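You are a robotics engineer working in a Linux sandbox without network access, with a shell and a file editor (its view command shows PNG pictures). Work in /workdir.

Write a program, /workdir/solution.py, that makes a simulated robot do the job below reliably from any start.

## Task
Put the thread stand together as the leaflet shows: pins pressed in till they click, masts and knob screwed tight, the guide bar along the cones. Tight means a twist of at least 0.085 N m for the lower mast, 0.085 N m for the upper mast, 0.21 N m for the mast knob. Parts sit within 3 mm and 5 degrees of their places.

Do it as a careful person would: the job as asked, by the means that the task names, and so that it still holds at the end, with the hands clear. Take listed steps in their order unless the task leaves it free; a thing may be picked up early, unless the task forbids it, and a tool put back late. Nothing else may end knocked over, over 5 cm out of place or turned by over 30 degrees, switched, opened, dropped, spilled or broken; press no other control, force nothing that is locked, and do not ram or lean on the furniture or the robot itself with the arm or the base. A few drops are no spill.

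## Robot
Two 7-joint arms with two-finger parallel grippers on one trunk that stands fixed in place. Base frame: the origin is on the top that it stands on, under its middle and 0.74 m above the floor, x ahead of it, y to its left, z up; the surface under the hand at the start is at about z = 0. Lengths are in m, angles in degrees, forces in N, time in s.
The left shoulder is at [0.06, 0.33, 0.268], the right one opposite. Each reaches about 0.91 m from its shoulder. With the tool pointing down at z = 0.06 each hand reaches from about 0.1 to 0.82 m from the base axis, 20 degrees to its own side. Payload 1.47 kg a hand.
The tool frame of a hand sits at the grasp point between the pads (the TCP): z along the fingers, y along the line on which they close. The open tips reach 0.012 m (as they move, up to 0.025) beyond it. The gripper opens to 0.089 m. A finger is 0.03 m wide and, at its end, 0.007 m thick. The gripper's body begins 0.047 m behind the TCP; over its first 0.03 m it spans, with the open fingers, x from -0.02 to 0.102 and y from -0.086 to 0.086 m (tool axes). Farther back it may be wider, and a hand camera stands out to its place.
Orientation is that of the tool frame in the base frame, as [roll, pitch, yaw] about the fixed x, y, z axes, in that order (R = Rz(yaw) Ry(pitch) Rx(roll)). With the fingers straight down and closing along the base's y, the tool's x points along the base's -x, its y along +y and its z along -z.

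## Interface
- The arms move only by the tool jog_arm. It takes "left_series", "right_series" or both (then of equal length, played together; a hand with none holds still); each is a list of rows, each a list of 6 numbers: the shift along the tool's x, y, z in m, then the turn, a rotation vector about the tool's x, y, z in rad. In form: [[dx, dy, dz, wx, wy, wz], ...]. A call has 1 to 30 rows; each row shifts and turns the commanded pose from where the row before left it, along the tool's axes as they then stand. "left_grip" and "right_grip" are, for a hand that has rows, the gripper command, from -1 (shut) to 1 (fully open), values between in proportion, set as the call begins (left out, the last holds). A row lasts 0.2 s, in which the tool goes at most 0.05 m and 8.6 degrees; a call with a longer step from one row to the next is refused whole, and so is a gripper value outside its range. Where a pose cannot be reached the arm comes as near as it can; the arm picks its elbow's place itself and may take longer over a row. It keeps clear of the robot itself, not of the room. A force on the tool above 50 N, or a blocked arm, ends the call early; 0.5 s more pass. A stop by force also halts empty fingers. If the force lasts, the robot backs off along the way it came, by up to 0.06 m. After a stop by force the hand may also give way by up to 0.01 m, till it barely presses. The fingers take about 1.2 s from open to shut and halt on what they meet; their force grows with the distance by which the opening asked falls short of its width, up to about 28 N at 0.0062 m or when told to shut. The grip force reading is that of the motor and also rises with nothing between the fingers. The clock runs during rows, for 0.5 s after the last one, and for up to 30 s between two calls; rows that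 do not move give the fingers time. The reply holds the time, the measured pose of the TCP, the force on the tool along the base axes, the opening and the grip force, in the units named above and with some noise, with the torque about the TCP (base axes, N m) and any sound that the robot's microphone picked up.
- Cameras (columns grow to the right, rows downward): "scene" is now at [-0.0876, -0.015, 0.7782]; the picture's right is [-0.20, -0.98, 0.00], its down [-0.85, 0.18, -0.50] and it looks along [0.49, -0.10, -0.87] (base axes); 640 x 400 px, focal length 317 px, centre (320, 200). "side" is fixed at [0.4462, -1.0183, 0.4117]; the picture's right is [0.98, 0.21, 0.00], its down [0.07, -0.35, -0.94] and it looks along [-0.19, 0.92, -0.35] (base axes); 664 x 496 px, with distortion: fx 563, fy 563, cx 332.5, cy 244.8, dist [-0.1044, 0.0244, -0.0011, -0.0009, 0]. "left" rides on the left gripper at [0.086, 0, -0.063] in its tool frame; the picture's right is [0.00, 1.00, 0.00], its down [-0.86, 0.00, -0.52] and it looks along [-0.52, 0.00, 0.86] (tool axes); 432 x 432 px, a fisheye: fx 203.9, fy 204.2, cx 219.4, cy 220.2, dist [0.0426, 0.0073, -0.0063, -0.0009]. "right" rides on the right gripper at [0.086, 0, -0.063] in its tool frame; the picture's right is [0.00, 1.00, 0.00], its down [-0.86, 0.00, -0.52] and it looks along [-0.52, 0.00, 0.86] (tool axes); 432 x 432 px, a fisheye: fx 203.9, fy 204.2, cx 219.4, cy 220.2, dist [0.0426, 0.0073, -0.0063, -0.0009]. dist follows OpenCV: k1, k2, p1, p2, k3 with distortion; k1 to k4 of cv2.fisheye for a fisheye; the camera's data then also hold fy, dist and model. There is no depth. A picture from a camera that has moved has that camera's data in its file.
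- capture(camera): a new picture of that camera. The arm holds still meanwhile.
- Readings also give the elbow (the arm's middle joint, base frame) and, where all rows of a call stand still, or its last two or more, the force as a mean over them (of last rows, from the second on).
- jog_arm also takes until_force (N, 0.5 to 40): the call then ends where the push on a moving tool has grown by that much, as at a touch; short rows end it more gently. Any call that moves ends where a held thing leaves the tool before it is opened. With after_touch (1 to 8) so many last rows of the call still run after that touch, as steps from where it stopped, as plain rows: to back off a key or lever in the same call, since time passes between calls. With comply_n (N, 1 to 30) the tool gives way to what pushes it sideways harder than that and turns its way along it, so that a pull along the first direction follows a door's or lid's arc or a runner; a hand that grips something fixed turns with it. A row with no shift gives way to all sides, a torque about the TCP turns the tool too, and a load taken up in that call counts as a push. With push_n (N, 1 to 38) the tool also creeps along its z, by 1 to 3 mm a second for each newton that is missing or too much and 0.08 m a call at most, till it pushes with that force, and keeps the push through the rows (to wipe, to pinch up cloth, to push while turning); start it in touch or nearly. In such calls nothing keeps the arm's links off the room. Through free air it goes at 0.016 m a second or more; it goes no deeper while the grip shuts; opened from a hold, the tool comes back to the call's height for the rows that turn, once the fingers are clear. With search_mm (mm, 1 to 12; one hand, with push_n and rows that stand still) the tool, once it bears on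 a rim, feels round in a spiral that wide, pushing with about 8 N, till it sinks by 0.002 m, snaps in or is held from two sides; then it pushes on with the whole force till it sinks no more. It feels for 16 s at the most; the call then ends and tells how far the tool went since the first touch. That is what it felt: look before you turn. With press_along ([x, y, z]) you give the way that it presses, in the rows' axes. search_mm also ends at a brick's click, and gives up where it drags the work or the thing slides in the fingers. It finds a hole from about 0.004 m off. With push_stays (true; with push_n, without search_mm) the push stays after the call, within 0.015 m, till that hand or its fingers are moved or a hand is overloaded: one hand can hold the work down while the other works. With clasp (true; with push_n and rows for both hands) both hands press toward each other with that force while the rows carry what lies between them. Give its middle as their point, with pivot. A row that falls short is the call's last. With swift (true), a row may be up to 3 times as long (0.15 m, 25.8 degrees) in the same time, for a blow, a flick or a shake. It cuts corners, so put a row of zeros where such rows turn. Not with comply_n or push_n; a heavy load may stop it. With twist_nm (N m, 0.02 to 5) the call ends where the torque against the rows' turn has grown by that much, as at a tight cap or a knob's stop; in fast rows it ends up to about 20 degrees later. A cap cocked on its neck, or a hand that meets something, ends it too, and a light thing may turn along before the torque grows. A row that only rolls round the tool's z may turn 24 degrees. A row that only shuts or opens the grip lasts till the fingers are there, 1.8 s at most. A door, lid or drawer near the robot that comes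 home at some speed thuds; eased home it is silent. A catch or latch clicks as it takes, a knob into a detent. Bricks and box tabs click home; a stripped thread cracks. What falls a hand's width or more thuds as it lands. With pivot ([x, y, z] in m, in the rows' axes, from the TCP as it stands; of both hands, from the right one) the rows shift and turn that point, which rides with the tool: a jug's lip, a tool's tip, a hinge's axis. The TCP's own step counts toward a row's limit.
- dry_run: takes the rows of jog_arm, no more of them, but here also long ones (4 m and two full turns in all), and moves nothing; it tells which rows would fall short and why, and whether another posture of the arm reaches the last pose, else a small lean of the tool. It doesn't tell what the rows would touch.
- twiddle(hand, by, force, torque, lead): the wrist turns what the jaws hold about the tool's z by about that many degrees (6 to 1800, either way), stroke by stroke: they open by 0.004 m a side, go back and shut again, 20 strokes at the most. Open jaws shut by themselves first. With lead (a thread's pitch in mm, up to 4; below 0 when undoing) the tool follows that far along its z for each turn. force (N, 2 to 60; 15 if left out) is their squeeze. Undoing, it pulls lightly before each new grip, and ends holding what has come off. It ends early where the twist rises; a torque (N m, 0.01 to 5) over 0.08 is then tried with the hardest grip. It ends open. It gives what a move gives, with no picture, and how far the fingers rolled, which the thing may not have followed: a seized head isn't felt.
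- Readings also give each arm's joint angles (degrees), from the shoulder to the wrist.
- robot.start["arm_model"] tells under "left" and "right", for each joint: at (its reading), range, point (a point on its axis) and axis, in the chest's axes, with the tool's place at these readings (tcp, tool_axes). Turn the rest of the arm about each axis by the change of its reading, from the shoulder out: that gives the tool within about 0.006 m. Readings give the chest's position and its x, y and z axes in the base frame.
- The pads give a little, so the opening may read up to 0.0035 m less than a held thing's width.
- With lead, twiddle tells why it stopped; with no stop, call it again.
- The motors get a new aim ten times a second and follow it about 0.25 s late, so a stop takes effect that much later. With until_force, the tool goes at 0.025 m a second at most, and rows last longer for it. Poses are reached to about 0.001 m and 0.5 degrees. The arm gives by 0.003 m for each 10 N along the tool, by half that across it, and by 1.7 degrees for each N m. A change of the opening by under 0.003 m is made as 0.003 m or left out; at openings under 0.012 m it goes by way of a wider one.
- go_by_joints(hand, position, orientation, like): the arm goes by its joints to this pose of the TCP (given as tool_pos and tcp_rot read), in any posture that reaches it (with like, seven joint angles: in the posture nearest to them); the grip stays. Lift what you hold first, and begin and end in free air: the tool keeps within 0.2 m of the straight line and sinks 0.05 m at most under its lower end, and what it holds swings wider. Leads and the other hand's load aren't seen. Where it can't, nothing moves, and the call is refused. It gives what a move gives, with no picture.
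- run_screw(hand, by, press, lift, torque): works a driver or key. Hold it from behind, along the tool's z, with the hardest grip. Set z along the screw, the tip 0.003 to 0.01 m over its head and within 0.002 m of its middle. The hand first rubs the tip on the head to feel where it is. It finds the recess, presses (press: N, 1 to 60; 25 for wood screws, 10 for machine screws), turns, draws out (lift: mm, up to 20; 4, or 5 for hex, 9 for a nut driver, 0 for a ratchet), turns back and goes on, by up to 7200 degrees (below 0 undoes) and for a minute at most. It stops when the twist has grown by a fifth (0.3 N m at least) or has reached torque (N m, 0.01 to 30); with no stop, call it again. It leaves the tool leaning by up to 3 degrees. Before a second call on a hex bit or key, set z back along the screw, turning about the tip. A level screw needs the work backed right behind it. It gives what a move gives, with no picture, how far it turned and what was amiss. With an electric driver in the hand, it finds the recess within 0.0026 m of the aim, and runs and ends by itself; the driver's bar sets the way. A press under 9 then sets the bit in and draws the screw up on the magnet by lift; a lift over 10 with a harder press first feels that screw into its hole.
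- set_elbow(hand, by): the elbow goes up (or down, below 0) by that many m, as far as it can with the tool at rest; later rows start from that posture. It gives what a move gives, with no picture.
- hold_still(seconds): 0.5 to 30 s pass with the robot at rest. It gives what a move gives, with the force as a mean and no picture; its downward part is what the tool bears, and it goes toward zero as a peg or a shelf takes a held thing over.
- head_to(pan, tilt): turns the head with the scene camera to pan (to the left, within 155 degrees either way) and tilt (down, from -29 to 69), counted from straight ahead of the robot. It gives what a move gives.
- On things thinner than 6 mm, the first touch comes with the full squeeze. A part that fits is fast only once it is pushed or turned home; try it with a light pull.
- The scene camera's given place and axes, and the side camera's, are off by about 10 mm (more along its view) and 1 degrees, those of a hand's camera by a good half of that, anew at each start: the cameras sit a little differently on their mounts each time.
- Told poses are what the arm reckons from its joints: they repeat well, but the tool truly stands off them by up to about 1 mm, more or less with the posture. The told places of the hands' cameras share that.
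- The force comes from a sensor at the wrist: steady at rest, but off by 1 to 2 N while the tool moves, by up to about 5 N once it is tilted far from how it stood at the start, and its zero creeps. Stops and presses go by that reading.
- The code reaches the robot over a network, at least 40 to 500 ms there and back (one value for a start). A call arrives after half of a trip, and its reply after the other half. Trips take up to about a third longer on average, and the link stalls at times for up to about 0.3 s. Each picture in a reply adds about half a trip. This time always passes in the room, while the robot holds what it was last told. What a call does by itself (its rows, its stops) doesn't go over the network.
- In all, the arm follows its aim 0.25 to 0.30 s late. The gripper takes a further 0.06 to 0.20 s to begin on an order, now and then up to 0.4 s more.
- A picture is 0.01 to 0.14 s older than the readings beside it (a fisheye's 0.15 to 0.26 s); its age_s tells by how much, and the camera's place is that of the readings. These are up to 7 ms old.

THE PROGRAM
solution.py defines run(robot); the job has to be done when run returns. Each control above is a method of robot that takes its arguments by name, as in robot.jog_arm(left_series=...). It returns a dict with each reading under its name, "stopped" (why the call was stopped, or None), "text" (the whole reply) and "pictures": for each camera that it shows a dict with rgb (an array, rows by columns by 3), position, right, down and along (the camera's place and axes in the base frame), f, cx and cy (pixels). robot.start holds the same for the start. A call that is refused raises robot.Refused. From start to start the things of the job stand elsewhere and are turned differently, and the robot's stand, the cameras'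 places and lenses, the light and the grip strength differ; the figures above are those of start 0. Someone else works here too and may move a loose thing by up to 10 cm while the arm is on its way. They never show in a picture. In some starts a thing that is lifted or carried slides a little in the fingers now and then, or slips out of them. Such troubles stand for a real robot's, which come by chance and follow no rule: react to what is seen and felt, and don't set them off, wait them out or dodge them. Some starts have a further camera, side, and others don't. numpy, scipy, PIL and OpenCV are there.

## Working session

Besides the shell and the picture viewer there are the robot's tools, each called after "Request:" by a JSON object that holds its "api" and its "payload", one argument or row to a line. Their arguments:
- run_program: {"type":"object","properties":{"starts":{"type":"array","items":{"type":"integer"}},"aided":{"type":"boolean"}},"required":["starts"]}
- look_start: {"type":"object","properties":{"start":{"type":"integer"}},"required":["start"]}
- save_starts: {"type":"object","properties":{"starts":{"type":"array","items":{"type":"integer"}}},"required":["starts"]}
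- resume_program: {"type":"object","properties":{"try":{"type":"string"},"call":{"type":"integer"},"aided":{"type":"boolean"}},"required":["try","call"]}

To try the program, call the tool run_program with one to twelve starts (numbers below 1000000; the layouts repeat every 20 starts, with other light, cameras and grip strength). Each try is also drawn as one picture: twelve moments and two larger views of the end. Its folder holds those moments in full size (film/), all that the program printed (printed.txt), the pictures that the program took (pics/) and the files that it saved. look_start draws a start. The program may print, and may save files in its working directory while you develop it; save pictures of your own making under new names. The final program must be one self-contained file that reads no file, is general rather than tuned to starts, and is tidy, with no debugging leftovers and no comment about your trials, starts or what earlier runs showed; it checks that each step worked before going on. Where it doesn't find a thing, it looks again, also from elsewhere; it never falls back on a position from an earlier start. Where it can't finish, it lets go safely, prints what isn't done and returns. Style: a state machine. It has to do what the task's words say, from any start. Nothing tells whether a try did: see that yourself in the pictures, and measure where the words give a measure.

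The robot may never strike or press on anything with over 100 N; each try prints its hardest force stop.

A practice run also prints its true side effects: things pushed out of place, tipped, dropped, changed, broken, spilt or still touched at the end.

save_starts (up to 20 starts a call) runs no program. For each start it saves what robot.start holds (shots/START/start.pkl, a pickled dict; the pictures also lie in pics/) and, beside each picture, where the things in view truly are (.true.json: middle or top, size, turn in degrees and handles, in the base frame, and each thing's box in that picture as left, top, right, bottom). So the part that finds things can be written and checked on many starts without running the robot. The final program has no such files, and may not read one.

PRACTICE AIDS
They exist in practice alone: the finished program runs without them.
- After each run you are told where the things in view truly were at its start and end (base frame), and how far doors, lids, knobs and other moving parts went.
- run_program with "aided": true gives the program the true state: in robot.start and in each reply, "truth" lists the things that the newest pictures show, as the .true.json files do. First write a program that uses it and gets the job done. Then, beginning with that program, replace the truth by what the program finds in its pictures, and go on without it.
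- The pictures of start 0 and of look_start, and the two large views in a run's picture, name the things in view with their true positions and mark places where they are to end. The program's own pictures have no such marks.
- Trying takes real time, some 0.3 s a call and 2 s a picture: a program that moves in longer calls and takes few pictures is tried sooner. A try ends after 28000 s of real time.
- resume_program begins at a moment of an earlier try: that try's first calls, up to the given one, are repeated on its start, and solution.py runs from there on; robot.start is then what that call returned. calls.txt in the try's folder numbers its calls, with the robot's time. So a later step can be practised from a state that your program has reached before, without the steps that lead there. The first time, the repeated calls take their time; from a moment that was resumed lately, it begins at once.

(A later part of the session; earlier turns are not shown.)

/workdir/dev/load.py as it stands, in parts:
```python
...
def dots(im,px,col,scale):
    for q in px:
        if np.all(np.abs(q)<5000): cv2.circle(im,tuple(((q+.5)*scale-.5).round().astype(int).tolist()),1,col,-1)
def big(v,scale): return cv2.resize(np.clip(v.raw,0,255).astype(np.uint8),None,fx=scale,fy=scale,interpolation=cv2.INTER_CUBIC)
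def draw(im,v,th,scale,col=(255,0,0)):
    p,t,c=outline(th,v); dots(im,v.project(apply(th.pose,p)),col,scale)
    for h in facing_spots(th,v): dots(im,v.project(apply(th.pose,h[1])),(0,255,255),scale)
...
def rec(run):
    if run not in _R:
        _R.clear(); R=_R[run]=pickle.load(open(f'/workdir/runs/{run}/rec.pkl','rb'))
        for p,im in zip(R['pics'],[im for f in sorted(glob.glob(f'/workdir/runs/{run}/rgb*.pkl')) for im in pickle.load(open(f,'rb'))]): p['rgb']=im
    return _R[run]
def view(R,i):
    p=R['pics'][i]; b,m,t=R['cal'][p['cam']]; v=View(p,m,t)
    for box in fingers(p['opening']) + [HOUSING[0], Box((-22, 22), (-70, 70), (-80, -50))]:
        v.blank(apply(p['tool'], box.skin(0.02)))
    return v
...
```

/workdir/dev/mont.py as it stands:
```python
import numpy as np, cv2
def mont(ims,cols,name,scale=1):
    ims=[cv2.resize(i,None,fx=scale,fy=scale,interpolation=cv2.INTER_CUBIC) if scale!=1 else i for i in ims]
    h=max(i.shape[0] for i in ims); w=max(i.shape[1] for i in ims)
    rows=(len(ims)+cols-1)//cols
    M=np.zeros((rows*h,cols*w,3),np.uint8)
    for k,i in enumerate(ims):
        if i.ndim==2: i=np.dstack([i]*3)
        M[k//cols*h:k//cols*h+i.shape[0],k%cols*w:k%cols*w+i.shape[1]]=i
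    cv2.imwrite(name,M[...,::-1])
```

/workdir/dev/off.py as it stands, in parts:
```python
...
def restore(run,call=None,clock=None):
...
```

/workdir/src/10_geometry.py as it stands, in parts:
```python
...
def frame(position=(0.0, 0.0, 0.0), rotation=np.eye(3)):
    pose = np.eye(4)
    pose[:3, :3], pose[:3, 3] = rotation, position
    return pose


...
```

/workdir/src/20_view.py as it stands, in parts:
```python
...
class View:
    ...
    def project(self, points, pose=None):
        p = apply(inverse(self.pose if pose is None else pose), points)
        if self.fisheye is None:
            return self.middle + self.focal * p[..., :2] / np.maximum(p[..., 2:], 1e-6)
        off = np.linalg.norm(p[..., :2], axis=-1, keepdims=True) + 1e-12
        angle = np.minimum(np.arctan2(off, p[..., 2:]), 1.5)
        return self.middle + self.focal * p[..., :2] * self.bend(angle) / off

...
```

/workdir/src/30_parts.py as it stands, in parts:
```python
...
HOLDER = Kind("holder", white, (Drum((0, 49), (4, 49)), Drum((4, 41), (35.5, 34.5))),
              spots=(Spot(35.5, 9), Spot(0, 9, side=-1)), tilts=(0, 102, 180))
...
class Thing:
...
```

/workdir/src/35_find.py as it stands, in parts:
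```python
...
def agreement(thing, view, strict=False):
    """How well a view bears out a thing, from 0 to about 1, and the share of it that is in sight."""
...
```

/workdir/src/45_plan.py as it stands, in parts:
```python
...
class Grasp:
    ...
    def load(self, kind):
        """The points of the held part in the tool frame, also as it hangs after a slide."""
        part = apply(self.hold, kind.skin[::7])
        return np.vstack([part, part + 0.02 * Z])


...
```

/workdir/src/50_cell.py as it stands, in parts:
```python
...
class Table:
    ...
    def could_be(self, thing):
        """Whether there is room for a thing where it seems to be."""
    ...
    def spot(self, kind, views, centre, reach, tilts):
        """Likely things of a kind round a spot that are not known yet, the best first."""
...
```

```bash
cd /workdir && grep -n "right holder" runs/025_start8/log.txt | head -20; sed -n "/PLAN right holder/,\$p" runs/025_start8/log.txt | grep -v "dry:" | cut -c1-200 | head -50; cat src/30_parts.py | sed -n 1,177p
```

```text
203: 507.1 PLAN right holder call 236
259: 511.2 PICK right holder call 321
264: 548.2 RECOVER right holder call 324
266: 551.0 FIND right holder call 326
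278: 569.0 RECOVER right holder call 340
279: 569.0 FIND right holder call 340
 507.1 PLAN right holder call 236
 511.2   ASIDE plan left lean 20 slant 20 roll -74->-68 w 39.0 cost 0.65 cpu 9.4
 511.2 PICK right holder call 321
 545.0     jog l series=30 grip=0.29 -> [79.5, 100.9, 151.4] F [0.2, 0.1, -0.2] w 0.0576 q7 -80.1  
 548.2    pic 51 left call 324
 548.2    fit: holder 0.15 at [-85.5, 84.0, 13.0] tilt 0 ERR [-9.5, 4.0, -5.0] truetilt 0 moved [-3.5, -2.6, -0.0] 
 548.2   SETBACK the part is not where it was
 548.2 RECOVER right holder call 324
 549.5     jog l series=1 grip=0.29 -> [-103.0, 92.1, 83.3] F [-0.1, -0.2, 0.2] w 0.0576 q7 -81.2  
 551.0 FIND right holder call 326
 569.0     jog l series=30 grip=1.0 -> [24.1, 133.6, 258.9] F [0.1, -0.1, 0.2] w 0.0888 q7 27.9 {'stopped': "row 23 (left): the arm was blocked (arm near the robot's body)"} 
 569.0   SETBACK stopped in row 23 (left hand): the arm was blocked (arm near the robot's body); the commanded pose is now the measured one
 569.0 RECOVER right holder call 340
 569.0 FIND right holder call 340
 587.9    pic 52 left call 355
 592.8    pic 53 left call 358
 598.5    pic 54 left call 361
 614.3    GBJ [-10.1, -42.2, -30.2, 130.4, -19.7, 88.2, 22.2] -> [-54.9, -34.9, 0.1, 131.4, -0.1, 83.6, 0.4]
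 618.7    pic 55 left call 370
 623.6    pic 56 left call 373
 628.5    pic 57 left call 376
 637.6    pic 58 left call 379
 642.5    pic 59 left call 382
 647.5    pic 60 left call 385
 657.4    pic 61 left call 388
 663.5    pic 62 left call 396
 668.8    pic 63 left call 401
 668.8    fit: holder 0.09 at [298.1, -237.1, 38.8] tilt 0 ERR [47.1, -72.1, -2.2] truetilt 0 moved [-0.1, -0.7, -2.0] 
 688.3    GBJ [-148.5, 69.3, 137.0, 126.5, -42.5, 109.8, 50.9] -> [-55.4, -35.0, 0.3, 131.4, 0.3, 83.7, -0.3]
 695.9    pic 64 right call 408
 700.8    pic 65 right call 411
 705.6    pic 66 right call 414
 715.1    pic 67 right call 417
 720.0    pic 68 right call 420
 724.9    pic 69 right call 423
 734.8    pic 70 right call 426
 739.7    pic 71 right call 429
 744.6    pic 72 right call 432
 760.5    GBJ [25.0, -64.4, -43.0, 127.8, -39.2, 104.9, 46.5] -> [-54.9, -35.1, -0.1, 131.6, -0.1, 83.4, 0.2]
 767.2    pic 73 right call 459
 772.2    pic 74 right call 462
 777.1    pic 75 right call 465
 787.6    pic 76 right call 468
 792.5    pic 77 right call 471
 797.4    pic 78 right call 474
# ---------------------------------------------------------------- the parts and their looks

def ramp(value, none, full):
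    return np.clip((value - none) / (full - none), 0.0, 1.0)


def white(view):
    return (ramp(view.yellowness, 0.28, 0.14) * ramp(view.warmth, -0.09, -0.04) * ramp(view.warmth, 0.35, 0.25)
            * ramp(view.light, 4.1, 4.6))


def steel(view):
    """Steel that stands mirrors the table, only duller or greyer."""
    duller = view.usual(view.light, 61, 40.0) - view.light
    greyer = view.usual(view.yellowness, 61, 200.0) - view.yellowness
    plain = ramp(view.yellowness, 0.85, 0.65) * ramp(view.yellowness, -0.2, -0.1) * ramp(view.warmth, 0.55, 0.4)
    over_base = ramp(view.usual(view.warmth, 81, 100.0), -0.02, -0.07) * ramp(view.warmth, -0.06, 0.0)
    return np.max([ramp(duller, 0.02, 0.2), ramp(greyer, 0.04, 0.16), over_base], axis=0) * plain * ramp(duller, 1.7, 1.2)


def grey(view):
    """Steel that lies mirrors the ceiling."""
    return (ramp(view.yellowness - 0.8 * view.warmth, 0.2, 0.1) * ramp(view.yellowness, -0.2, -0.1)
            * ramp(view.warmth, 0.35, 0.2))


def dark(view):
    return ramp(view.usual(view.light, 121, 40.0) - view.light, 0.25, 0.7)


def black(view):
    return dark(view) * ramp(view.yellowness, 0.5, 0.3) * ramp(np.abs(view.warmth - 0.12), 0.35, 0.2)


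def brown(view):
    return dark(view) * ramp(view.warmth, 0.3, 0.48) * ramp(view.warmth - view.yellowness, 0.7, 0.35)


def crimson(view):
    return ramp(view.warmth - view.yellowness, 0.1, 0.55) * ramp(view.warmth, 1.9, 1.5)


def green(view):
    return ramp(view.warmth, 0.06, -0.04) * ramp(view.yellowness, 0.0, 0.06)


def pale(view):
    return ramp(view.usual(view.warmth, 201, 300.0) - view.warmth, -0.06, 0.06) * ramp(view.warmth, -0.08, -0.04)


def red(view):
    return ramp(view.warmth, 0.6, 1.2) * ramp(view.yellowness, -0.1, -0.02)


def yellow(view):
    return ramp(view.yellowness - 3 * view.warmth, 0.05, 0.35) * ramp(view.yellowness, 0.5, 0.8)


def blue(view):
    return ramp(view.yellowness, -0.05, -0.3) * ramp(view.warmth, 0.05, -0.1)


def brass(view):
    return ramp(view.yellowness - view.warmth, 0.3, 0.52) * ramp(view.warmth, 0.15, 0.28)


@dataclass
class Spot:
    """A disc on a thing, in mm, within which a channel of the picture is lower than round it."""
    z: float
    width: float
    at: tuple = (0, 0)
    side: int = 1
    channel: str = "light"


@dataclass(eq=False)
class Kind:
    """A sort of thing.  Its frame has z along its axis and the origin under its foot."""
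    name: str
    colour: callable
    body: tuple  # solids that have this colour
    trim: tuple = ()  # its other solids
    trim_colour: callable = None
    spots: tuple = ()
    tilts: tuple = (0, 90)  # of its axis, in the ways it can rest
    perch: float = 0.0  # its height in its rack, if it has one
    round: bool = True

    def __post_init__(self):
        self.solids = self.body + self.trim
        self.corners = np.vstack([solid.corners for solid in self.solids])
        self.middle = (self.corners.min(axis=0) + self.corners.max(axis=0)) / 2
        self.lies_at = min(self.tilts, key=lambda tilt: abs(tilt - 90))
        self.thin = self.colour in (steel, brass)
        self.girth = float(np.ptp(self.body[0].corners[:, 1]))
        self.size = float(np.linalg.norm(self.corners - self.middle, axis=1).max())

    @cached_property
    def skin(self):
        return np.vstack([solid.skin(0.003) for solid in self.solids])


def cone_kind(colour):
    return Kind(f"{colour.__name__} cone", colour, (Drum((10, 51), (13, 55.5), (86, 40.5), (91, 27)),),
                (Drum((0, 47), (10, 45)), Drum((91, 27.5), (99, 26))),
                spots=(Spot(99, 19), Spot(0, 40, side=-1)), tilts=(0, 60, 95))


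PIN_COLLAR = 0.015  # the height of finger tips that rest on it
PITCH = 0.001  # of the threads
PIN = Kind("pin", steel, (Drum((0, 8), (80, 8), (85, 3)), Drum((12, 16), (14, 16))),
           spots=(Spot(14, 16, channel="yellowness"),), tilts=(0, 94), perch=0.010)
HOLDER = Kind("holder", white, (Drum((0, 49), (4, 49)), Drum((4, 41), (35.5, 34.5))),
              spots=(Spot(35.5, 9), Spot(0, 9, side=-1)), tilts=(0, 102, 180))
CUSHION = Kind("pincushion", crimson, (Drum((21, 37), (27, 38.5), (33, 32), (36.5, 20), (38, 6)),),
               (Drum((0, 32), (2, 35), (21, 35.5)),), brown, tilts=(0, 87, 180))
LOWER_MAST = Kind("lower mast", steel, (Drum((0, 16), (100, 16)), Drum((100, 6), (118, 6))),
                  spots=(Spot(100, 16, channel="yellowness"),))
UPPER_MAST = Kind("upper mast", brass, (Drum((0, 16), (85, 16)),), (Drum((85, 6), (103, 6)),))
CONES = tuple(map(cone_kind, (red, yellow, blue)))
BAR = Kind("guide bar", white, (Box((-105, 105), (-10, 10), (0, 8)),),
           spots=tuple(Spot(8, 6, (x, 0)) for x in (-90, -30, 0, 30, 90)), tilts=(0,), perch=0.018, round=False)
KNOB = Kind("knob", black, (Drum((0, 18), (6, 18)), Drum((6, 30), (18, 30), (20, 20), (21, 6))),
            spots=(Spot(0, 6, side=-1),), tilts=(0, 85, 180))
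SLAB = Kind("base", green, (Box((-125, 125), (-75, 75), (19.8, 20)),),
            spots=tuple(Spot(20, 8.5, 1000 * hole) for hole in HOLES), round=False)
PIN_BOARD, CONE_BOARD = (Kind("board", pale, (Box((-x, x), (-y, y), (0, 8)),), round=False)
                         for x, y in ((110, 110), (130, 120)))
LEAFLET = Kind("leaflet", white, (Box((-210, 210), (-0.5, 0.5), (0, 300)),), tilts=(30,), round=False)


@dataclass(eq=False)
class Thing:
    kind: Kind
    pose: np.ndarray
    score: float = 0.0
    views: tuple = ()  # those it was found in

    @property
    def centre(self):
        return apply(self.pose, self.kind.middle)

    @property
    def tilt(self):
        return between(self.pose[:3, 2], Z)

    @property
    def lying(self):
        return 30 < self.tilt < 150

    @property
    def colour(self):
        return grey if self.kind.colour is steel and self.lying else self.kind.colour

    @property
    def bottom(self):
        return float(apply(self.pose, self.kind.corners)[:, 2].min())

    def distance(self, points):
        local = apply(inverse(self.pose), points)
        return np.min([solid.distance(local) for solid in self.kind.solids], axis=0)


def ground(points, supports):
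    """The height of the table, a board or the base under each point, or close beside it."""
    height = np.zeros(len(points))
    for support in supports:
        corner = support.kind.corners.max(axis=0)
        over = np.all(np.abs(apply(inverse(support.pose), points)[:, :2]) < corner[:2] + 0.002, axis=1)
        height = np.maximum(height, over * corner[2])
    return height


def sunk(points, supports):
    """How far the deepest of the points lies under the table, a board or the base."""
    return float((ground(points, supports) - points[:, 2]).max())
```

```bash
cd /workdir && cat > /tmp/a.py <<'E'
exec(open('dev/load.py').read())
R=rec('025_start8'); ims=[]
for i in (51,52,53,54):
    v=view(R,i); p=R['pics'][i]; im=big(v,1)
    th=Thing(HOLDER,frame(np.array([-.076,.08,0])))
    draw(im,v,th,1); ims.append(im); print(i,p['tool'][:3,3],v.eye,agreement(th,v),agreement(th,v,True))
from PIL import Image
Image.fromarray(np.vstack([np.hstack(ims[:2]),np.hstack(ims[2:])])).save('/tmp/a.png')
for i in range(1,20):
    v=view(R,i); print(i,R['pics'][i]['cam'],v.eye,agreement(th,v,True))
E
python3 /tmp/a.py; grep -n "holder" runs/025_start8/log.txt | head -5; python3 - <<'E'
import glob,json
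for n in range(20):
    T={}
    for f in glob.glob(f'/workdir/shots/{n}/pics/*.true.json'):
        d=json.load(open(f)); d=d if isinstance(d,list) else d.get('things',d.get('truth',[]))
        for t in d: T[(t['name'],tuple(t['centre']))]=t
    print(n,len(T),[(k[0][:11],[round(x,2) for x in k[1][:2]]) for k in T if k[1][0]<0.1 or min(((k[1][0]-.06)**2+(abs(k[1][1])-.31)**2)**.5 for _ in [0])<.17])
E
```

```text
51 [-0.1   0.09  0.08] [-0.2   0.12  0.11] (0.9670826827072171, 1.0) (0.7293764404543578, 1.0)
52 [-0.09  0.2   0.26] [-0.14  0.28  0.32] (0.8420901391850337, 1.0) (0.718397457907059, 1.0)
53 [-0.1   0.2   0.26] [-0.17  0.15  0.32] (0.9480767505925142, 1.0) (0.8112760055196385, 1.0)
54 [-0.09  0.2   0.26] [-0.03  0.14  0.32] (0.9870366997722114, 1.0) (0.9227035479058021, 1.0)
1 right [ 0.32 -0.18  0.29] (0.0, 0.0)
2 right [ 0.35 -0.12  0.23] (0.0, 0.0)
3 right [ 0.31 -0.08  0.29] (0.0, 0.0)
4 right [ 0.25 -0.09  0.23] (0.0, 0.0)
5 right [ 0.43 -0.24  0.27] (0.0, 0.0)
6 right [ 0.53 -0.33  0.27] (0.0, 0.0)
7 right [ 0.42 -0.41  0.27] (0.0736066854967175, 1.0)
8 right [ 0.61 -0.48  0.31] (0.0, 0.0)
9 right [ 0.63 -0.34  0.31] (0.0, 0.0)
10 left [ 0.22 -0.16  0.27] (0.0, 0.0)
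11 left [ 0.27 -0.21  0.22] (0.06695672335715061, 1.0)
12 left [ 0.33 -0.18  0.28] (0.02172752388033446, 1.0)
13 left [ 0.33 -0.11  0.22] (0.06054745366164418, 1.0)
14 left [0.26 0.13 0.26] (0.0, 0.0)
15 left [0.23 0.   0.26] (0.3149263280563529, 1.0)
16 left [0.1  0.06 0.26] (0.0, 0.0)
17 left [ 0.24 -0.01  0.21] (0.35169125405153084, 0.4642857142857143)
18 left [ 0.18 -0.18  0.16] (0.05251604104914411, 1.0)
19 left [ 0.19 -0.17  0.3 ] (0.0, 0.0)
20:  91.5    holder 0.82 at [98.6, 58.3, 25.8] tilt 0 ERR [0.6, 1.3, -0.2] truetilt 0
21:  91.5    holder 0.78 at [130.0, -11.0, 25.8] tilt 0 ERR [-1.0, 1.0, -0.2] truetilt 0
22:  91.5    holder 0.50 at [-82.0, 86.5, 13.0] tilt 0 ERR [-6.0, 6.5, -5.0] truetilt 0
159: 433.2 PLAN left holder call 203
163: 442.3 PICK left holder call 207
0 16 [('cone holder', [0.22, 0.3]), ('guide bar', [0.17, -0.36])]
1 16 [('guide bar', [0.15, -0.41]), ('lower mast', [0.23, -0.34])]
2 16 [('cone holder', [0.1, 0.24])]
3 16 [('cone holder', [0.18, 0.33]), ('guide bar', [0.2, -0.39])]
4 16 [('cone holder', [0.2, 0.32])]
5 16 [('cone holder', [0.09, 0.21])]
6 16 [('cone holder', [0.11, 0.2])]
7 16 [('cone holder', [0.12, 0.24])]
8 16 [('cone holder', [-0.08, 0.08]), ('cone holder', [0.1, 0.06]), ('cone pin', [0.17, 0.18])]
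9 16 [('cone holder', [0.04, 0.43]), ('cone holder', [0.22, 0.34]), ('cone holder', [0.18, 0.22])]
10 16 [('cone holder', [0.13, 0.42]), ('guide bar', [0.23, -0.3])]
11 16 []
12 16 [('cone holder', [0.11, 0.23])]
13 16 [('cone holder', [0.17, 0.33])]
14 16 [('cone holder', [0.12, 0.25])]
15 16 [('cone holder', [0.16, 0.23])]
16 16 [('upper mast', [0.19, -0.24])]
17 16 [('cone holder', [0.2, 0.31]), ('cone holder', [0.19, 0.24]), ('guide bar', [0.18, -0.25])]
18 16 [('cone holder', [0.21, 0.29])]
19 16 [('cone holder', [-0.0, 0.19]), ('cone holder', [0.19, 0.26])]
```

View /tmp/a.png

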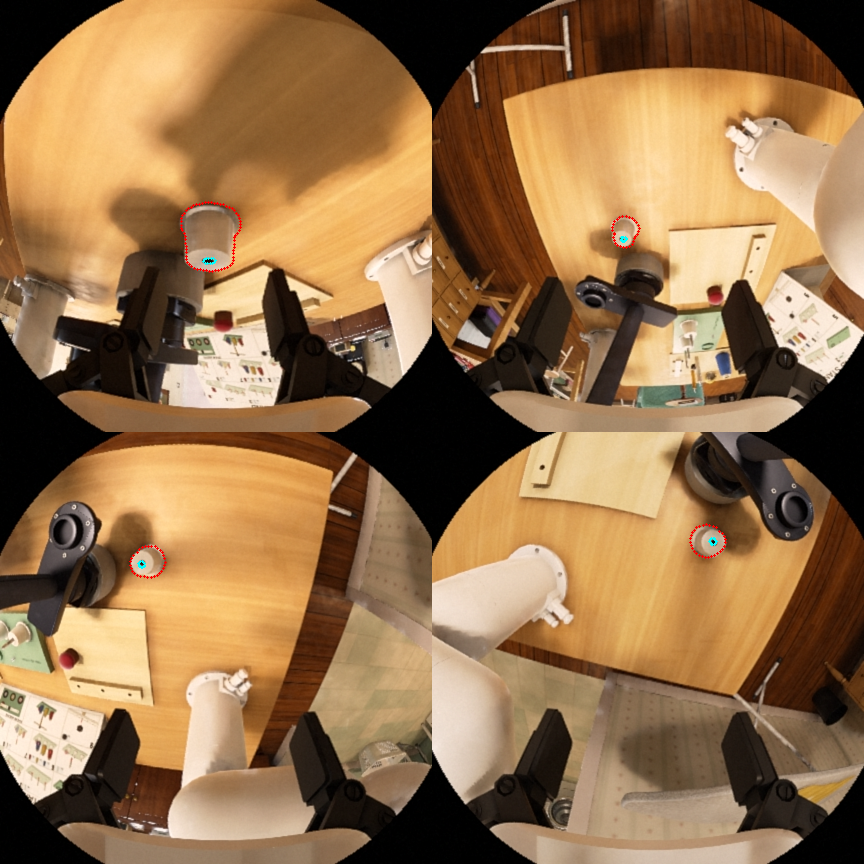

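```bash
cd /workdir && cat src/15_solids.py && cat > /tmp/a.py <<'E'
exec(open('dev/load.py').read())
R=rec('025_start8'); ims=[]
for i in (51,52,53,54):
    v=view(R,i); p=R['pics'][i]; im=big(v,1.3)
    for z,col in ((0,(255,0,0)),(.05,(0,255,0)),(.1,(0,0,255)),(.2,(255,0,255))):
        a=np.linspace(0,6.28,40); P=np.c_[-.03+.05*np.cos(a),.05*np.sin(a),0*a+z]
        dots(im,v.project(P),col,1.3)
    for z,col in ((0,(255,255,0)),):
        a=np.linspace(0,6.28,40); P=np.c_[.06+.065*np.cos(a),.31+.065*np.sin(a),0*a+z]
        dots(im,v.project(P),col,1.3)
    ims.append(im)
from PIL import Image
Image.fromarray(np.vstack([np.hstack(ims[:2]),np.hstack(ims[2:])])).save('/tmp/a.png')
print(R['start']['arm_model']['left']['point'][0])
exec(open('dev/off.py').read())
job,R=restore('025_start8',clock=570)
T=job.table
views=[view(R,i) for i in (52,53,54)]
th=Thing(HOLDER,frame(np.array([-.076,.08,0]))); print(T.could_be(th),[(t.kind.name,t.centre) for t in T.loose])
T.loose=[t for t in T.loose if t.kind is not HOLDER]
print([(t.score,t.centre) for t in T.spot(HOLDER,views,np.array([-.082,.086,0.013]),.165*.95,HOLDER.tilts)])
print([(k,c['state'],c['last']) for k,c in R['ck'].items()][-4:])
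E
python3 /tmp/a.py
```

```text
def beyond(excess):
    """Signed distance from how far points lie outside each pair of faces."""
    return np.linalg.norm(np.maximum(excess, 0.0), axis=-1) + np.minimum(excess.max(axis=-1), 0.0)


class Drum:
    """A convex solid turned round an upright axis, given by (height, width) pairs in mm."""

    RING = np.array([heading(angle) for angle in range(0, 360, 10)])

    def __init__(self, *profile, at=(0.0, 0.0)):
        self.z, self.r = np.array(profile).T / [[1000.0], [2000.0]]
        self.at = flat(at)
        self.corners = self.rings(self.z)

    def rings(self, heights):
        return np.vstack([self.at + self.RING * np.interp(z, self.z, self.r) + Z * z for z in heights])

    def skin(self, step):
        """Points all over the side."""
        return self.rings(np.union1d(self.z, np.arange(self.z[0], self.z[-1], step)))

    def distance(self, p):
        radial = np.hypot(p[..., 0] - self.at[0], p[..., 1] - self.at[1]) - np.interp(p[..., 2], self.z, self.r)
        axial = np.maximum(self.z[0] - p[..., 2], p[..., 2] - self.z[-1])
        return beyond(np.stack([radial, axial], axis=-1))


class Box:
    """A block between two bounds on each axis, given in mm."""

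    def __init__(self, x, y, z):
        self.bounds = np.sort([x, y, z]) / 1000.0
        self.corners = np.array(list(itertools.product(*self.bounds)))

    def distance(self, p):
        return beyond(np.abs(p - self.bounds.mean(axis=1)) - np.ptp(self.bounds, axis=1) / 2)

    def skin(self, step):
        """Points all over the faces."""
        axes = [np.linspace(a, b, int(np.ceil((b - a) / step)) + 1) for a, b in self.bounds]
        points = np.array(list(itertools.product(*axes)))
        return points[self.distance(points) > -1e-6]
[0.06, 0.33, 0.0]Traceback (most recent call last):
  File "/tmp/a.py", line 18, in <module>
    views=[view(R,i) for i in (52,53,54)]
           ~~~~^^^^^
  File "<string>", line 42, in view
  File "/workdir/src/20_view.py", line 12, in __init__
    self.raw = picture["rgb"]
               ~~~~~~~^^^^^^^
KeyError: 'rgb'
```

View /tmp/a.png

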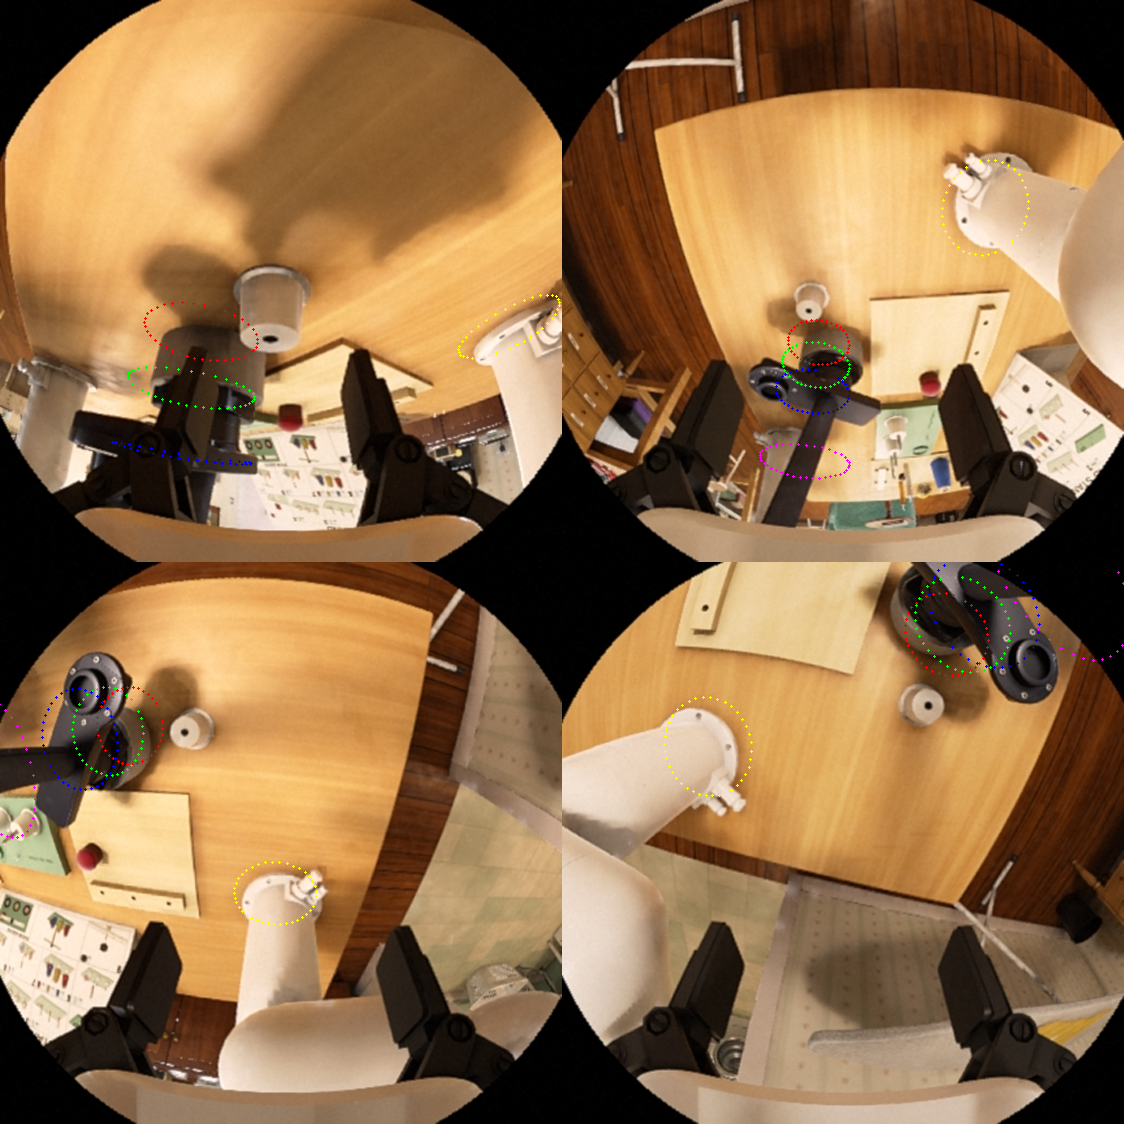

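```bash
cd /workdir && cat > /tmp/a.py <<'E'
exec(open('dev/off.py').read())
job,_=restore('025_start8',clock=570)
R=rec('025_start8')
T=job.table
views=[view(R,i) for i in (52,53,54)]
th=Thing(HOLDER,frame(np.array([-.076,.08,0]))); print(T.could_be(th),[(t.kind.name,t.centre) for t in T.loose])
T.loose=[t for t in T.loose if t.kind is not HOLDER]
print([(t.score,t.centre*1000) for t in T.spot(HOLDER,views,np.array([-.082,.086,0.013]),.165*.95,HOLDER.tilts)])
print([(k,c['state'],c['last']) for k,c in R['ck'].items()][-4:])
print([(n,p[:3,3]) for n,p in R['pics'][52]['loose']])
E
python3 /tmp/a.py; sed -n 279,300p runs/025_start8/log.txt | cut -c1-200
```

```text
True [('pincushion', array([0.18, 0.03, 0.03])), ('red cone', array([ 0.64, -0.25,  0.02])), ('yellow cone', array([ 0.65, -0.49,  0.02])), ('blue cone', array([ 0.49, -0.24,  0.06])), ('guide bar', array([ 0.4 , -0.42,  0.02])), ('upper mast', array([ 0.5 , -0.45,  0.06])), ('knob', array([ 0.46, -0.38,  0.02])), ('lower mast', array([ 0.41, -0.31,  0.07]))]
[(np.float64(0.9432008880724216), array([-77.99,  79.67,  17.75]))]
[(220, 'next', array([ 0.2 , -0.1 ,  0.02])), (236, 'next', array([ 0.25, -0.17,  0.02])), (326, 'find', array([-0.08,  0.09,  0.01])), (340, 'find', array([-0.08,  0.09,  0.01]))]
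[('pincushion', array([0.18, 0.03, 0.01])), ('red cone', array([ 0.6 , -0.27,  0.03])), ('yellow cone', array([ 0.62, -0.45,  0.03])), ('blue cone', array([ 0.49, -0.24,  0.01])), ('guide bar', array([ 0.4 , -0.42,  0.02])), ('upper mast', array([ 0.5 , -0.45,  0.01])), ('knob', array([ 0.46, -0.38,  0.01])), ('lower mast', array([ 0.41, -0.31,  0.01]))]
 569.0 FIND right holder call 340
 574.8    dry: right : row 14, 15, 16, 17, 18 (row 14: the arm would meet the robot's body; short by 0.024 m and 0.0 degrees; another posture of
 574.8    dry: right : row 14, 15, 16, 17, 18 (row 14: the arm would meet the robot's body; short by 0.041 m and 0.0 degrees; another posture of
 574.8    dry: right : row 14, 15, 16, 17, 18 (row 14: the arm would meet the robot's body; short by 0.041 m and 0.0 degrees; another posture of
 574.8    dry: right : row 10, 11, 12, 13, 14, 15 (row 10: the arm would meet the robot's body; short by 0.029 m and 7.0 degrees; another postur
 574.8    dry: right : row 10, 11, 12, 13, 14, 15 (row 10: the arm would meet the robot's body; short by 0.02 m and 5.0 degrees; another posture
 574.8    dry: right : row 10, 11, 12, 13, 14, 15 (row 10: the arm would meet the robot's body; short by 0.004 m and 1.0 degrees; another postur
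 574.8    dry: right : row 11, 12, 13, 14, 15 (row 11: the arm would meet the robot's body; short by 0.049 m and 0.0 degrees; another posture of
 574.8    dry: right : row 11, 12, 13, 14, 15 (row 11: the arm would meet the robot's body; short by 0.048 m and 0.0 degrees; another posture of
 574.8    dry: right : row 11, 12, 13, 14, 15 (row 11: the arm would meet the robot's body; short by 0.034 m and 0.0 degrees; another posture of
 587.9    pic 52 left call 355
 592.8    pic 53 left call 358
 598.5    pic 54 left call 361
 614.3    GBJ [-10.1, -42.2, -30.2, 130.4, -19.7, 88.2, 22.2] -> [-54.9, -34.9, 0.1, 131.4, -0.1, 83.6, 0.4]
 614.3    dry: right : row 10, 11, 12, 13, 14, 15 (row 10: the arm would meet the robot's body; short by 0.029 m and 7.0 degrees; another postur
 614.3    dry: right : row 10, 11, 12, 13, 14, 15 (row 10: the arm would meet the robot's body; short by 0.018 m and 5.0 degrees; another postur
 614.3    dry: right : row 10, 11, 12, 13, 14, 15 (row 10: the arm would meet the robot's body; short by 0.004 m and 1.0 degrees; another postur
 618.7    pic 55 left call 370
 623.6    pic 56 left call 373
 628.5    pic 57 left call 376
 637.6    pic 58 left call 379
 642.5    pic 59 left call 382
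```

```bash
cd /workdir && for r in 025_start0 025_start1 023_start17 023_start3; do echo == $r; sed -n "/PLAN guide bar/,\$p" runs/$r/log.txt | cut -c1-210 | head -22; done 2>&1 | head -100; cat dev/plans.py; cat > /tmp/a.py <<'E'
exec(open('dev/load.py').read())
R=rec('025_start8')
V=[view(R,i) for i in (52,53,54)]
for px in ([(769-562,381),(92,691-562),(1031-562,660-562)],[(875-562,410),(55,820-562),None]):
    f=lambda p: np.concatenate([v.project(p[None])[0]-np.array(q)/1.3 for v,q in zip(V,px) if q])
    r=least_squares(f,[0,0,.1]); print(r.x*1000,r.fun)
E
python3 /tmp/a.py
```

```text
== 025_start0
 928.7 PLAN guide bar call 315
 928.7    dry: right : row 14, 15, 16, 17, 18, 19 (row 14: the arm would meet the robot's body; short by 0.029 m and 0.0 degrees; another postur
 928.7    dry: right : row 14 (row 14: the arm would meet the robot's body; short by 0.029 m and 0.0 degrees; no clear posture reaches the last 
 928.7    dry: right : row 6, 7, 8, 9, 10, 11, 12, 13, 14, 15, 16, 17, 18 (row 6: the arm would meet the robot's body; short by 0.015 m and 2.0 
 928.7    dry: right : row 6, 7, 8 (row 6: the arm would meet the robot's body; short by 0.015 m and 2.0 degrees; no clear posture reaches the l
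 928.7   plan right lean 20 slant 20 roll -45->30 w 20.0 cost 3.49 cpu 0.6
 928.7 PICK guide bar call 320
 939.1     jog r series=30 grip=-0.15 -> [212.6, -441.8, 175.1] F [1.3, -0.2, 0.9] w 0.0374 q7 17.4  
 941.9    pic 65 right call 323
 941.9    fit: guide bar 1.00 at [165.9, -360.0, 22.0] tilt 0 ERR [-0.1, 1.0, 0.0] truetilt 0 moved [0.9, 1.2, 0.0] skew 0.1
 941.9    fit: guide bar 1.00 at [165.8, -360.2, 22.0] tilt 0 ERR [-0.2, 0.8, 0.0] truetilt 0 moved [0.8, 1.0, 0.0] skew 0.1
 946.4     jog r force=6.0 series=8 -> [155.7, -449.3, 38.6] F [1.0, -0.5, 0.9] w 0.0374 q7 32.8  
 948.0     jog r series=1 grip=-1.0 -> [155.7, -449.2, 38.5] F [1.2, -0.4, 1.0] w 0.0202 q7 32.5  
 950.2     jog r force=10.0 series=7 -> [155.6, -449.4, 53.6] F [1.1, -0.4, 0.2] w 0.0202 q7 33.8  foot 32.8
 950.2 CARRY guide bar call 327
 957.2     jog r series=30 -> [289.0, -51.9, 341.5] F [0.6, -0.3, 1.0] w 0.0205 q7 -15.2 {'the right up': ''} foot 311.6
 959.4    pic 66 right call 330
 959.4    fit: guide bar 0.11 at [297.1, -86.2, 272.9] tilt 0 ERR [0.1, -8.2, 37.9] truetilt 24 moved [0.0, 0.0, 0.0] skew 0.2
 959.4 FIT guide bar call 330
 961.3     jog r force=3.0 series=15 -> [307.6, 2.7, 281.5] F [0.8, 0.3, 0.7] w 0.0202 q7 -21.6 {'stopped': 'row 3 (right): touch'} foot 260.6
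 964.8     jog r force=8.0 series=13 -> [307.9, 5.5, 238.0] F [0.8, 0.3, 6.3] w 0.0202 q7 -18.9  foot 218.5
 970.7     jog r mm=5 n=9 along=3 series=5 -> [307.6, 2.8, 209.4] F [0.7, -0.1, 1.0] w 0.0202 q7 -17.5 {'stopped': 'row 5 (right): it sank and bears again, or is held from two sides', 'the right to': '[-0.0002,
== 025_start1
 953.4 PLAN guide bar call 325
 953.4   plan right lean 20 slant 20 roll -43->38 w 20.0 cost 1.54 cpu 0.2
 953.4 PICK guide bar call 326
 962.5     jog r series=30 grip=-0.15 -> [182.7, -453.7, 170.8] F [0.1, 0.9, 0.7] w 0.0381 q7 24.4  
 964.9    pic 71 right call 329
 964.9    fit: guide bar 1.06 at [147.3, -414.8, 22.0] tilt 0 ERR [0.3, 0.2, 0.0] truetilt 0 moved [2.3, -1.1, 0.0] skew 0.1
 964.9    fit: guide bar 1.06 at [147.3, -414.8, 22.0] tilt 0 ERR [0.3, 0.2, 0.0] truetilt 0 moved [1.8, -0.9, 0.0] skew 0.1
 970.2     jog r force=6.0 series=8 -> [143.4, -445.7, 38.6] F [0.2, 1.0, 0.6] w 0.0381 q7 37.1  
 971.9     jog r series=1 grip=-1.0 -> [143.5, -446.0, 38.7] F [0.1, 0.8, 0.7] w 0.02 q7 37.1  
 974.2     jog r force=10.0 series=7 -> [143.0, -446.7, 54.1] F [0.1, 0.8, 0.2] w 0.02 q7 38.2  foot 33.4
 974.2 CARRY guide bar call 333
 983.4    pic 72 right call 336
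 983.4    fit: guide bar 0.86 at [282.7, -140.5, 268.1] tilt 0 ERR [-0.3, 0.5, 2.1] truetilt 0 moved [-0.8, -0.3, -0.1] skew 0.3
 983.4 FIT guide bar call 336
 987.8     jog r force=3.0 series=14 -> [286.8, -109.8, 233.5] F [0.3, 0.7, 0.5] w 0.02 q7 -33.4  foot 214.7
 990.0     jog r force=6.0 series=6 -> [286.3, -109.9, 226.2] F [0.1, 0.6, 1.2] w 0.02 q7 -33.6 {'stopped': 'row 6 (right): touch'} foot 207.1
 990.0 CHECK guide bar call 338
 991.4     jog r series=1 grip=-0.15 -> [286.3, -109.9, 226.2] F [0.1, 0.9, 0.7] w 0.0383 q7 -33.6  foot 207.1
 993.0    pic 73 right call 341
 993.0    fit: guide bar 1.01 at [281.5, -140.5, 210.3] tilt 0 ERR [-0.5, 0.5, 1.3] truetilt 0 moved [-0.2, 0.2, 1.3] skew 0.1
 993.0 EXPERIMENT turn bar -25
 997.3     jog r force=6 series=13 -> [286.6, -110.6, 223.6] F [0.1, 0.8, 0.7] w 0.0383 q7 -33.5  
== 023_start17
== 023_start3
 994.8 PLAN guide bar call 320
 994.8   plan right lean 20 slant 20 roll -72->45 w 20.0 cost 0.50 cpu 0.2
 994.8 PICK guide bar call 321
1003.6     jog r series=30 grip=-0.15 -> [214.3, -372.1, 169.4] F [-0.1, -0.6, -0.7] w 0.0385 q7 31.6  
1006.0    pic 72 right call 324
1006.0    fit: guide bar 1.02 at [202.8, -389.0, 22.0] tilt 0 ERR [-0.2, 0.0, 0.0] truetilt 0 moved [2.1, -0.2, 0.0]
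1006.0    fit: guide bar 1.02 at [202.8, -389.0, 22.0] tilt 0 ERR [-0.2, 0.0, 0.0] truetilt 0 moved [1.7, -0.0, 0.0]
1011.5     jog r force=6.0 series=9 -> [202.4, -392.9, 38.2] F [-0.2, -0.5, -0.7] w 0.0385 q7 72.1  
1013.1     jog r series=1 grip=-1.0 -> [202.3, -392.9, 38.2] F [-0.1, -0.6, -0.7] w 0.02 q7 72.0  
1015.3     jog r force=10.0 series=7 -> [202.2, -393.4, 53.0] F [-0.2, -0.5, -1.0] w 0.02 q7 72.7  foot 32.8
1015.3 CARRY guide bar call 328
1023.6    pic 73 right call 331
1023.6    fit: guide bar 0.92 at [327.4, -109.9, 265.6] tilt 1 ERR [0.4, 1.1, 1.6] truetilt 1 moved [-0.1, 0.4, 2.6]
1023.6 FIT guide bar call 331
1027.8     jog r force=3.0 series=14 -> [327.5, -106.7, 236.7] F [0.4, -0.1, 0.5] w 0.02 q7 -30.0  foot 215.0
1029.9     jog r force=6.0 series=7 -> [328.1, -107.0, 230.9] F [0.2, -0.1, 1.3] w 0.02 q7 -30.1 {'stopped': 'row 6 (right): touch'} foot 209.2
1029.9 CHECK guide bar call 333
1031.3     jog r series=1 grip=-0.15 -> [328.1, -106.9, 230.9] F [0.4, 0.0, 0.8] w 0.0385 q7 -30.1  foot 209.2
1032.9    pic 74 right call 336
1032.9    fit: guide bar 0.97 at [327.8, -109.0, 210.9] tilt 0 ERR [-0.2, -0.0, 1.9] truetilt 0 moved [0.0, 1.4, 1.9]
1032.9 NEXT guide bar call 336
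1032.9 FIND knob call 336
exec(open('/workdir/dev/off.py').read())
def show(job,n=6,limit=400):
    T=job.table; print('part',job.part.kind.name,job.part.centre,'top bearing',round(bearing(job.part.pose[:3,2])),'tilt',round(job.part.tilt),'base',T.base[:2,3],round(bearing(T.base[:3,0])))
    pl=Planner(T,job.step,job.part,[],*ARGS); seen={}
    real=pl.reach
    def reach(cost,plan):
        tilt=between((plan.place@plan.grasp.hold)[:3,2],Z); key='seat' if plan.to_seat else 'up' if tilt<20 else 'lying'
        if len(seen.setdefault(key,[]))<n:
            ok=real(cost,plan); a=plan.arm
            seen[key].append(1); print('%-5s %5.1f ok %d %-5s lean %3.0f slant %2.0f->%2.0f roll %4.0f->%4.0f strain %.1f->%.1f crowd %.1f->%.1f at %s'%(key,cost,ok,a.name,plan.grasp.lean,between(plan.grasp.pose[:3,2],-Z),between(plan.place[:3,2],-Z),a.roll(plan.grasp.pose),a.roll(plan.place),strain(a,plan.grasp.pose),strain(a,plan.place),crowding(plan.grasp,plan.grasp.pose,pl.obstacles,T.supports),crowding(plan.grasp,plan.place,pl.obstacles,T.supports),plan.place[:2,3]))
        return False
    pl.reach=reach
    try: pl.from_table()
    except Setback: pass
ARGS=(0,)
if __name__=='__main__':
    job,R=restore(sys.argv[1],clock=float(sys.argv[2])); show(job,int(sys.argv[3]) if len(sys.argv)>3 else 4)
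[-84.06  -4.71 103.07] [ 2.92  1.68 -1.35 -2.61 -1.92  1.51]
[73.06  2.09 98.56] [ 0.86  1.56  1.03 -0.94]
```

```bash
cd /workdir && ls runs/025_start0; grep -n "^ *32[6-9]" runs/025_start0/calls.txt | cut -c1-400; grep -l "the right up\|the left up" runs/*/log.txt; grep -h -o "'the [a-z]* [a-z]*': ''" runs/*/log.txt | sort | uniq -c; grep -h "the right up\|the left up" runs/*/log.txt | cut -c1-160 | head; python3 dev/plans.py 025_start0 930 10
```

```text
calls.txt
film
film.png
log.txt
pics
printed.txt
rec.pkl
rgb00.pkl
rgb01.pkl
rgb02.pkl
rgb03.pkl
rgb04.pkl
solution.py
326:326 948.0 s jog_arm
327:327 950.2 s jog_arm
328:328 957.2 s jog_arm
329:329 959.4 s jog_arm
runs/025_start0/log.txt
      4 'the right fo': ''
      1 'the right up': ''
 957.2     jog r series=30 -> [289.0, -51.9, 341.5] F [0.6, -0.3, 1.0] w 0.0205 q7 -15.2 {'the right up': ''} foot 311.6
part guide bar [ 0.16 -0.36  0.02] top bearing 81 tilt 0 base [ 0.25 -0.08] 84
seat    5.3 ok 1 right lean  35 slant 35->35 roll  -63->  34 strain 1.8->0.5 crowd 0.2->0.0 at [ 0.3  -0.05]
seat    5.4 ok 1 right lean  20 slant 20->20 roll  -65->  35 strain 3.2->0.0 crowd 0.2->0.0 at [ 0.3  -0.05]
seat    5.5 ok 1 right lean  35 slant 35->35 roll  -76->  37 strain 2.5->0.2 crowd 0.8->0.1 at [ 0.3  -0.08]
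seat    5.5 ok 1 right lean  35 slant 35->35 roll  104->  38 strain 2.8->0.0 crowd 0.8->0.1 at [ 0.3  -0.09]
seat    5.6 ok 1 right lean  35 slant 35->35 roll  117->  42 strain 2.5->0.1 crowd 0.2->0.0 at [ 0.29 -0.12]
seat    6.0 ok 1 right lean  20 slant 20->20 roll  115->  41 strain 3.9->0.0 crowd 0.2->0.0 at [ 0.29 -0.12]
seat    6.0 ok 1 right lean  50 slant 50->50 roll  105->  39 strain 2.6->0.3 crowd 0.1->0.1 at [ 0.3 -0.1]
seat    6.3 ok 1 right lean  20 slant 20->20 roll  -45->  30 strain 0.7->0.3 crowd 1.5->0.0 at [0.31 0.  ]
seat    6.4 ok 1 right lean  35 slant 35->35 roll  -63->-138 strain 1.8->1.7 crowd 0.2->0.0 at [ 0.29 -0.12]
seat    6.4 ok 1 right lean  35 slant 35->35 roll  -44->  30 strain 0.6->1.0 crowd 0.2->0.0 at [0.31 0.01]
```

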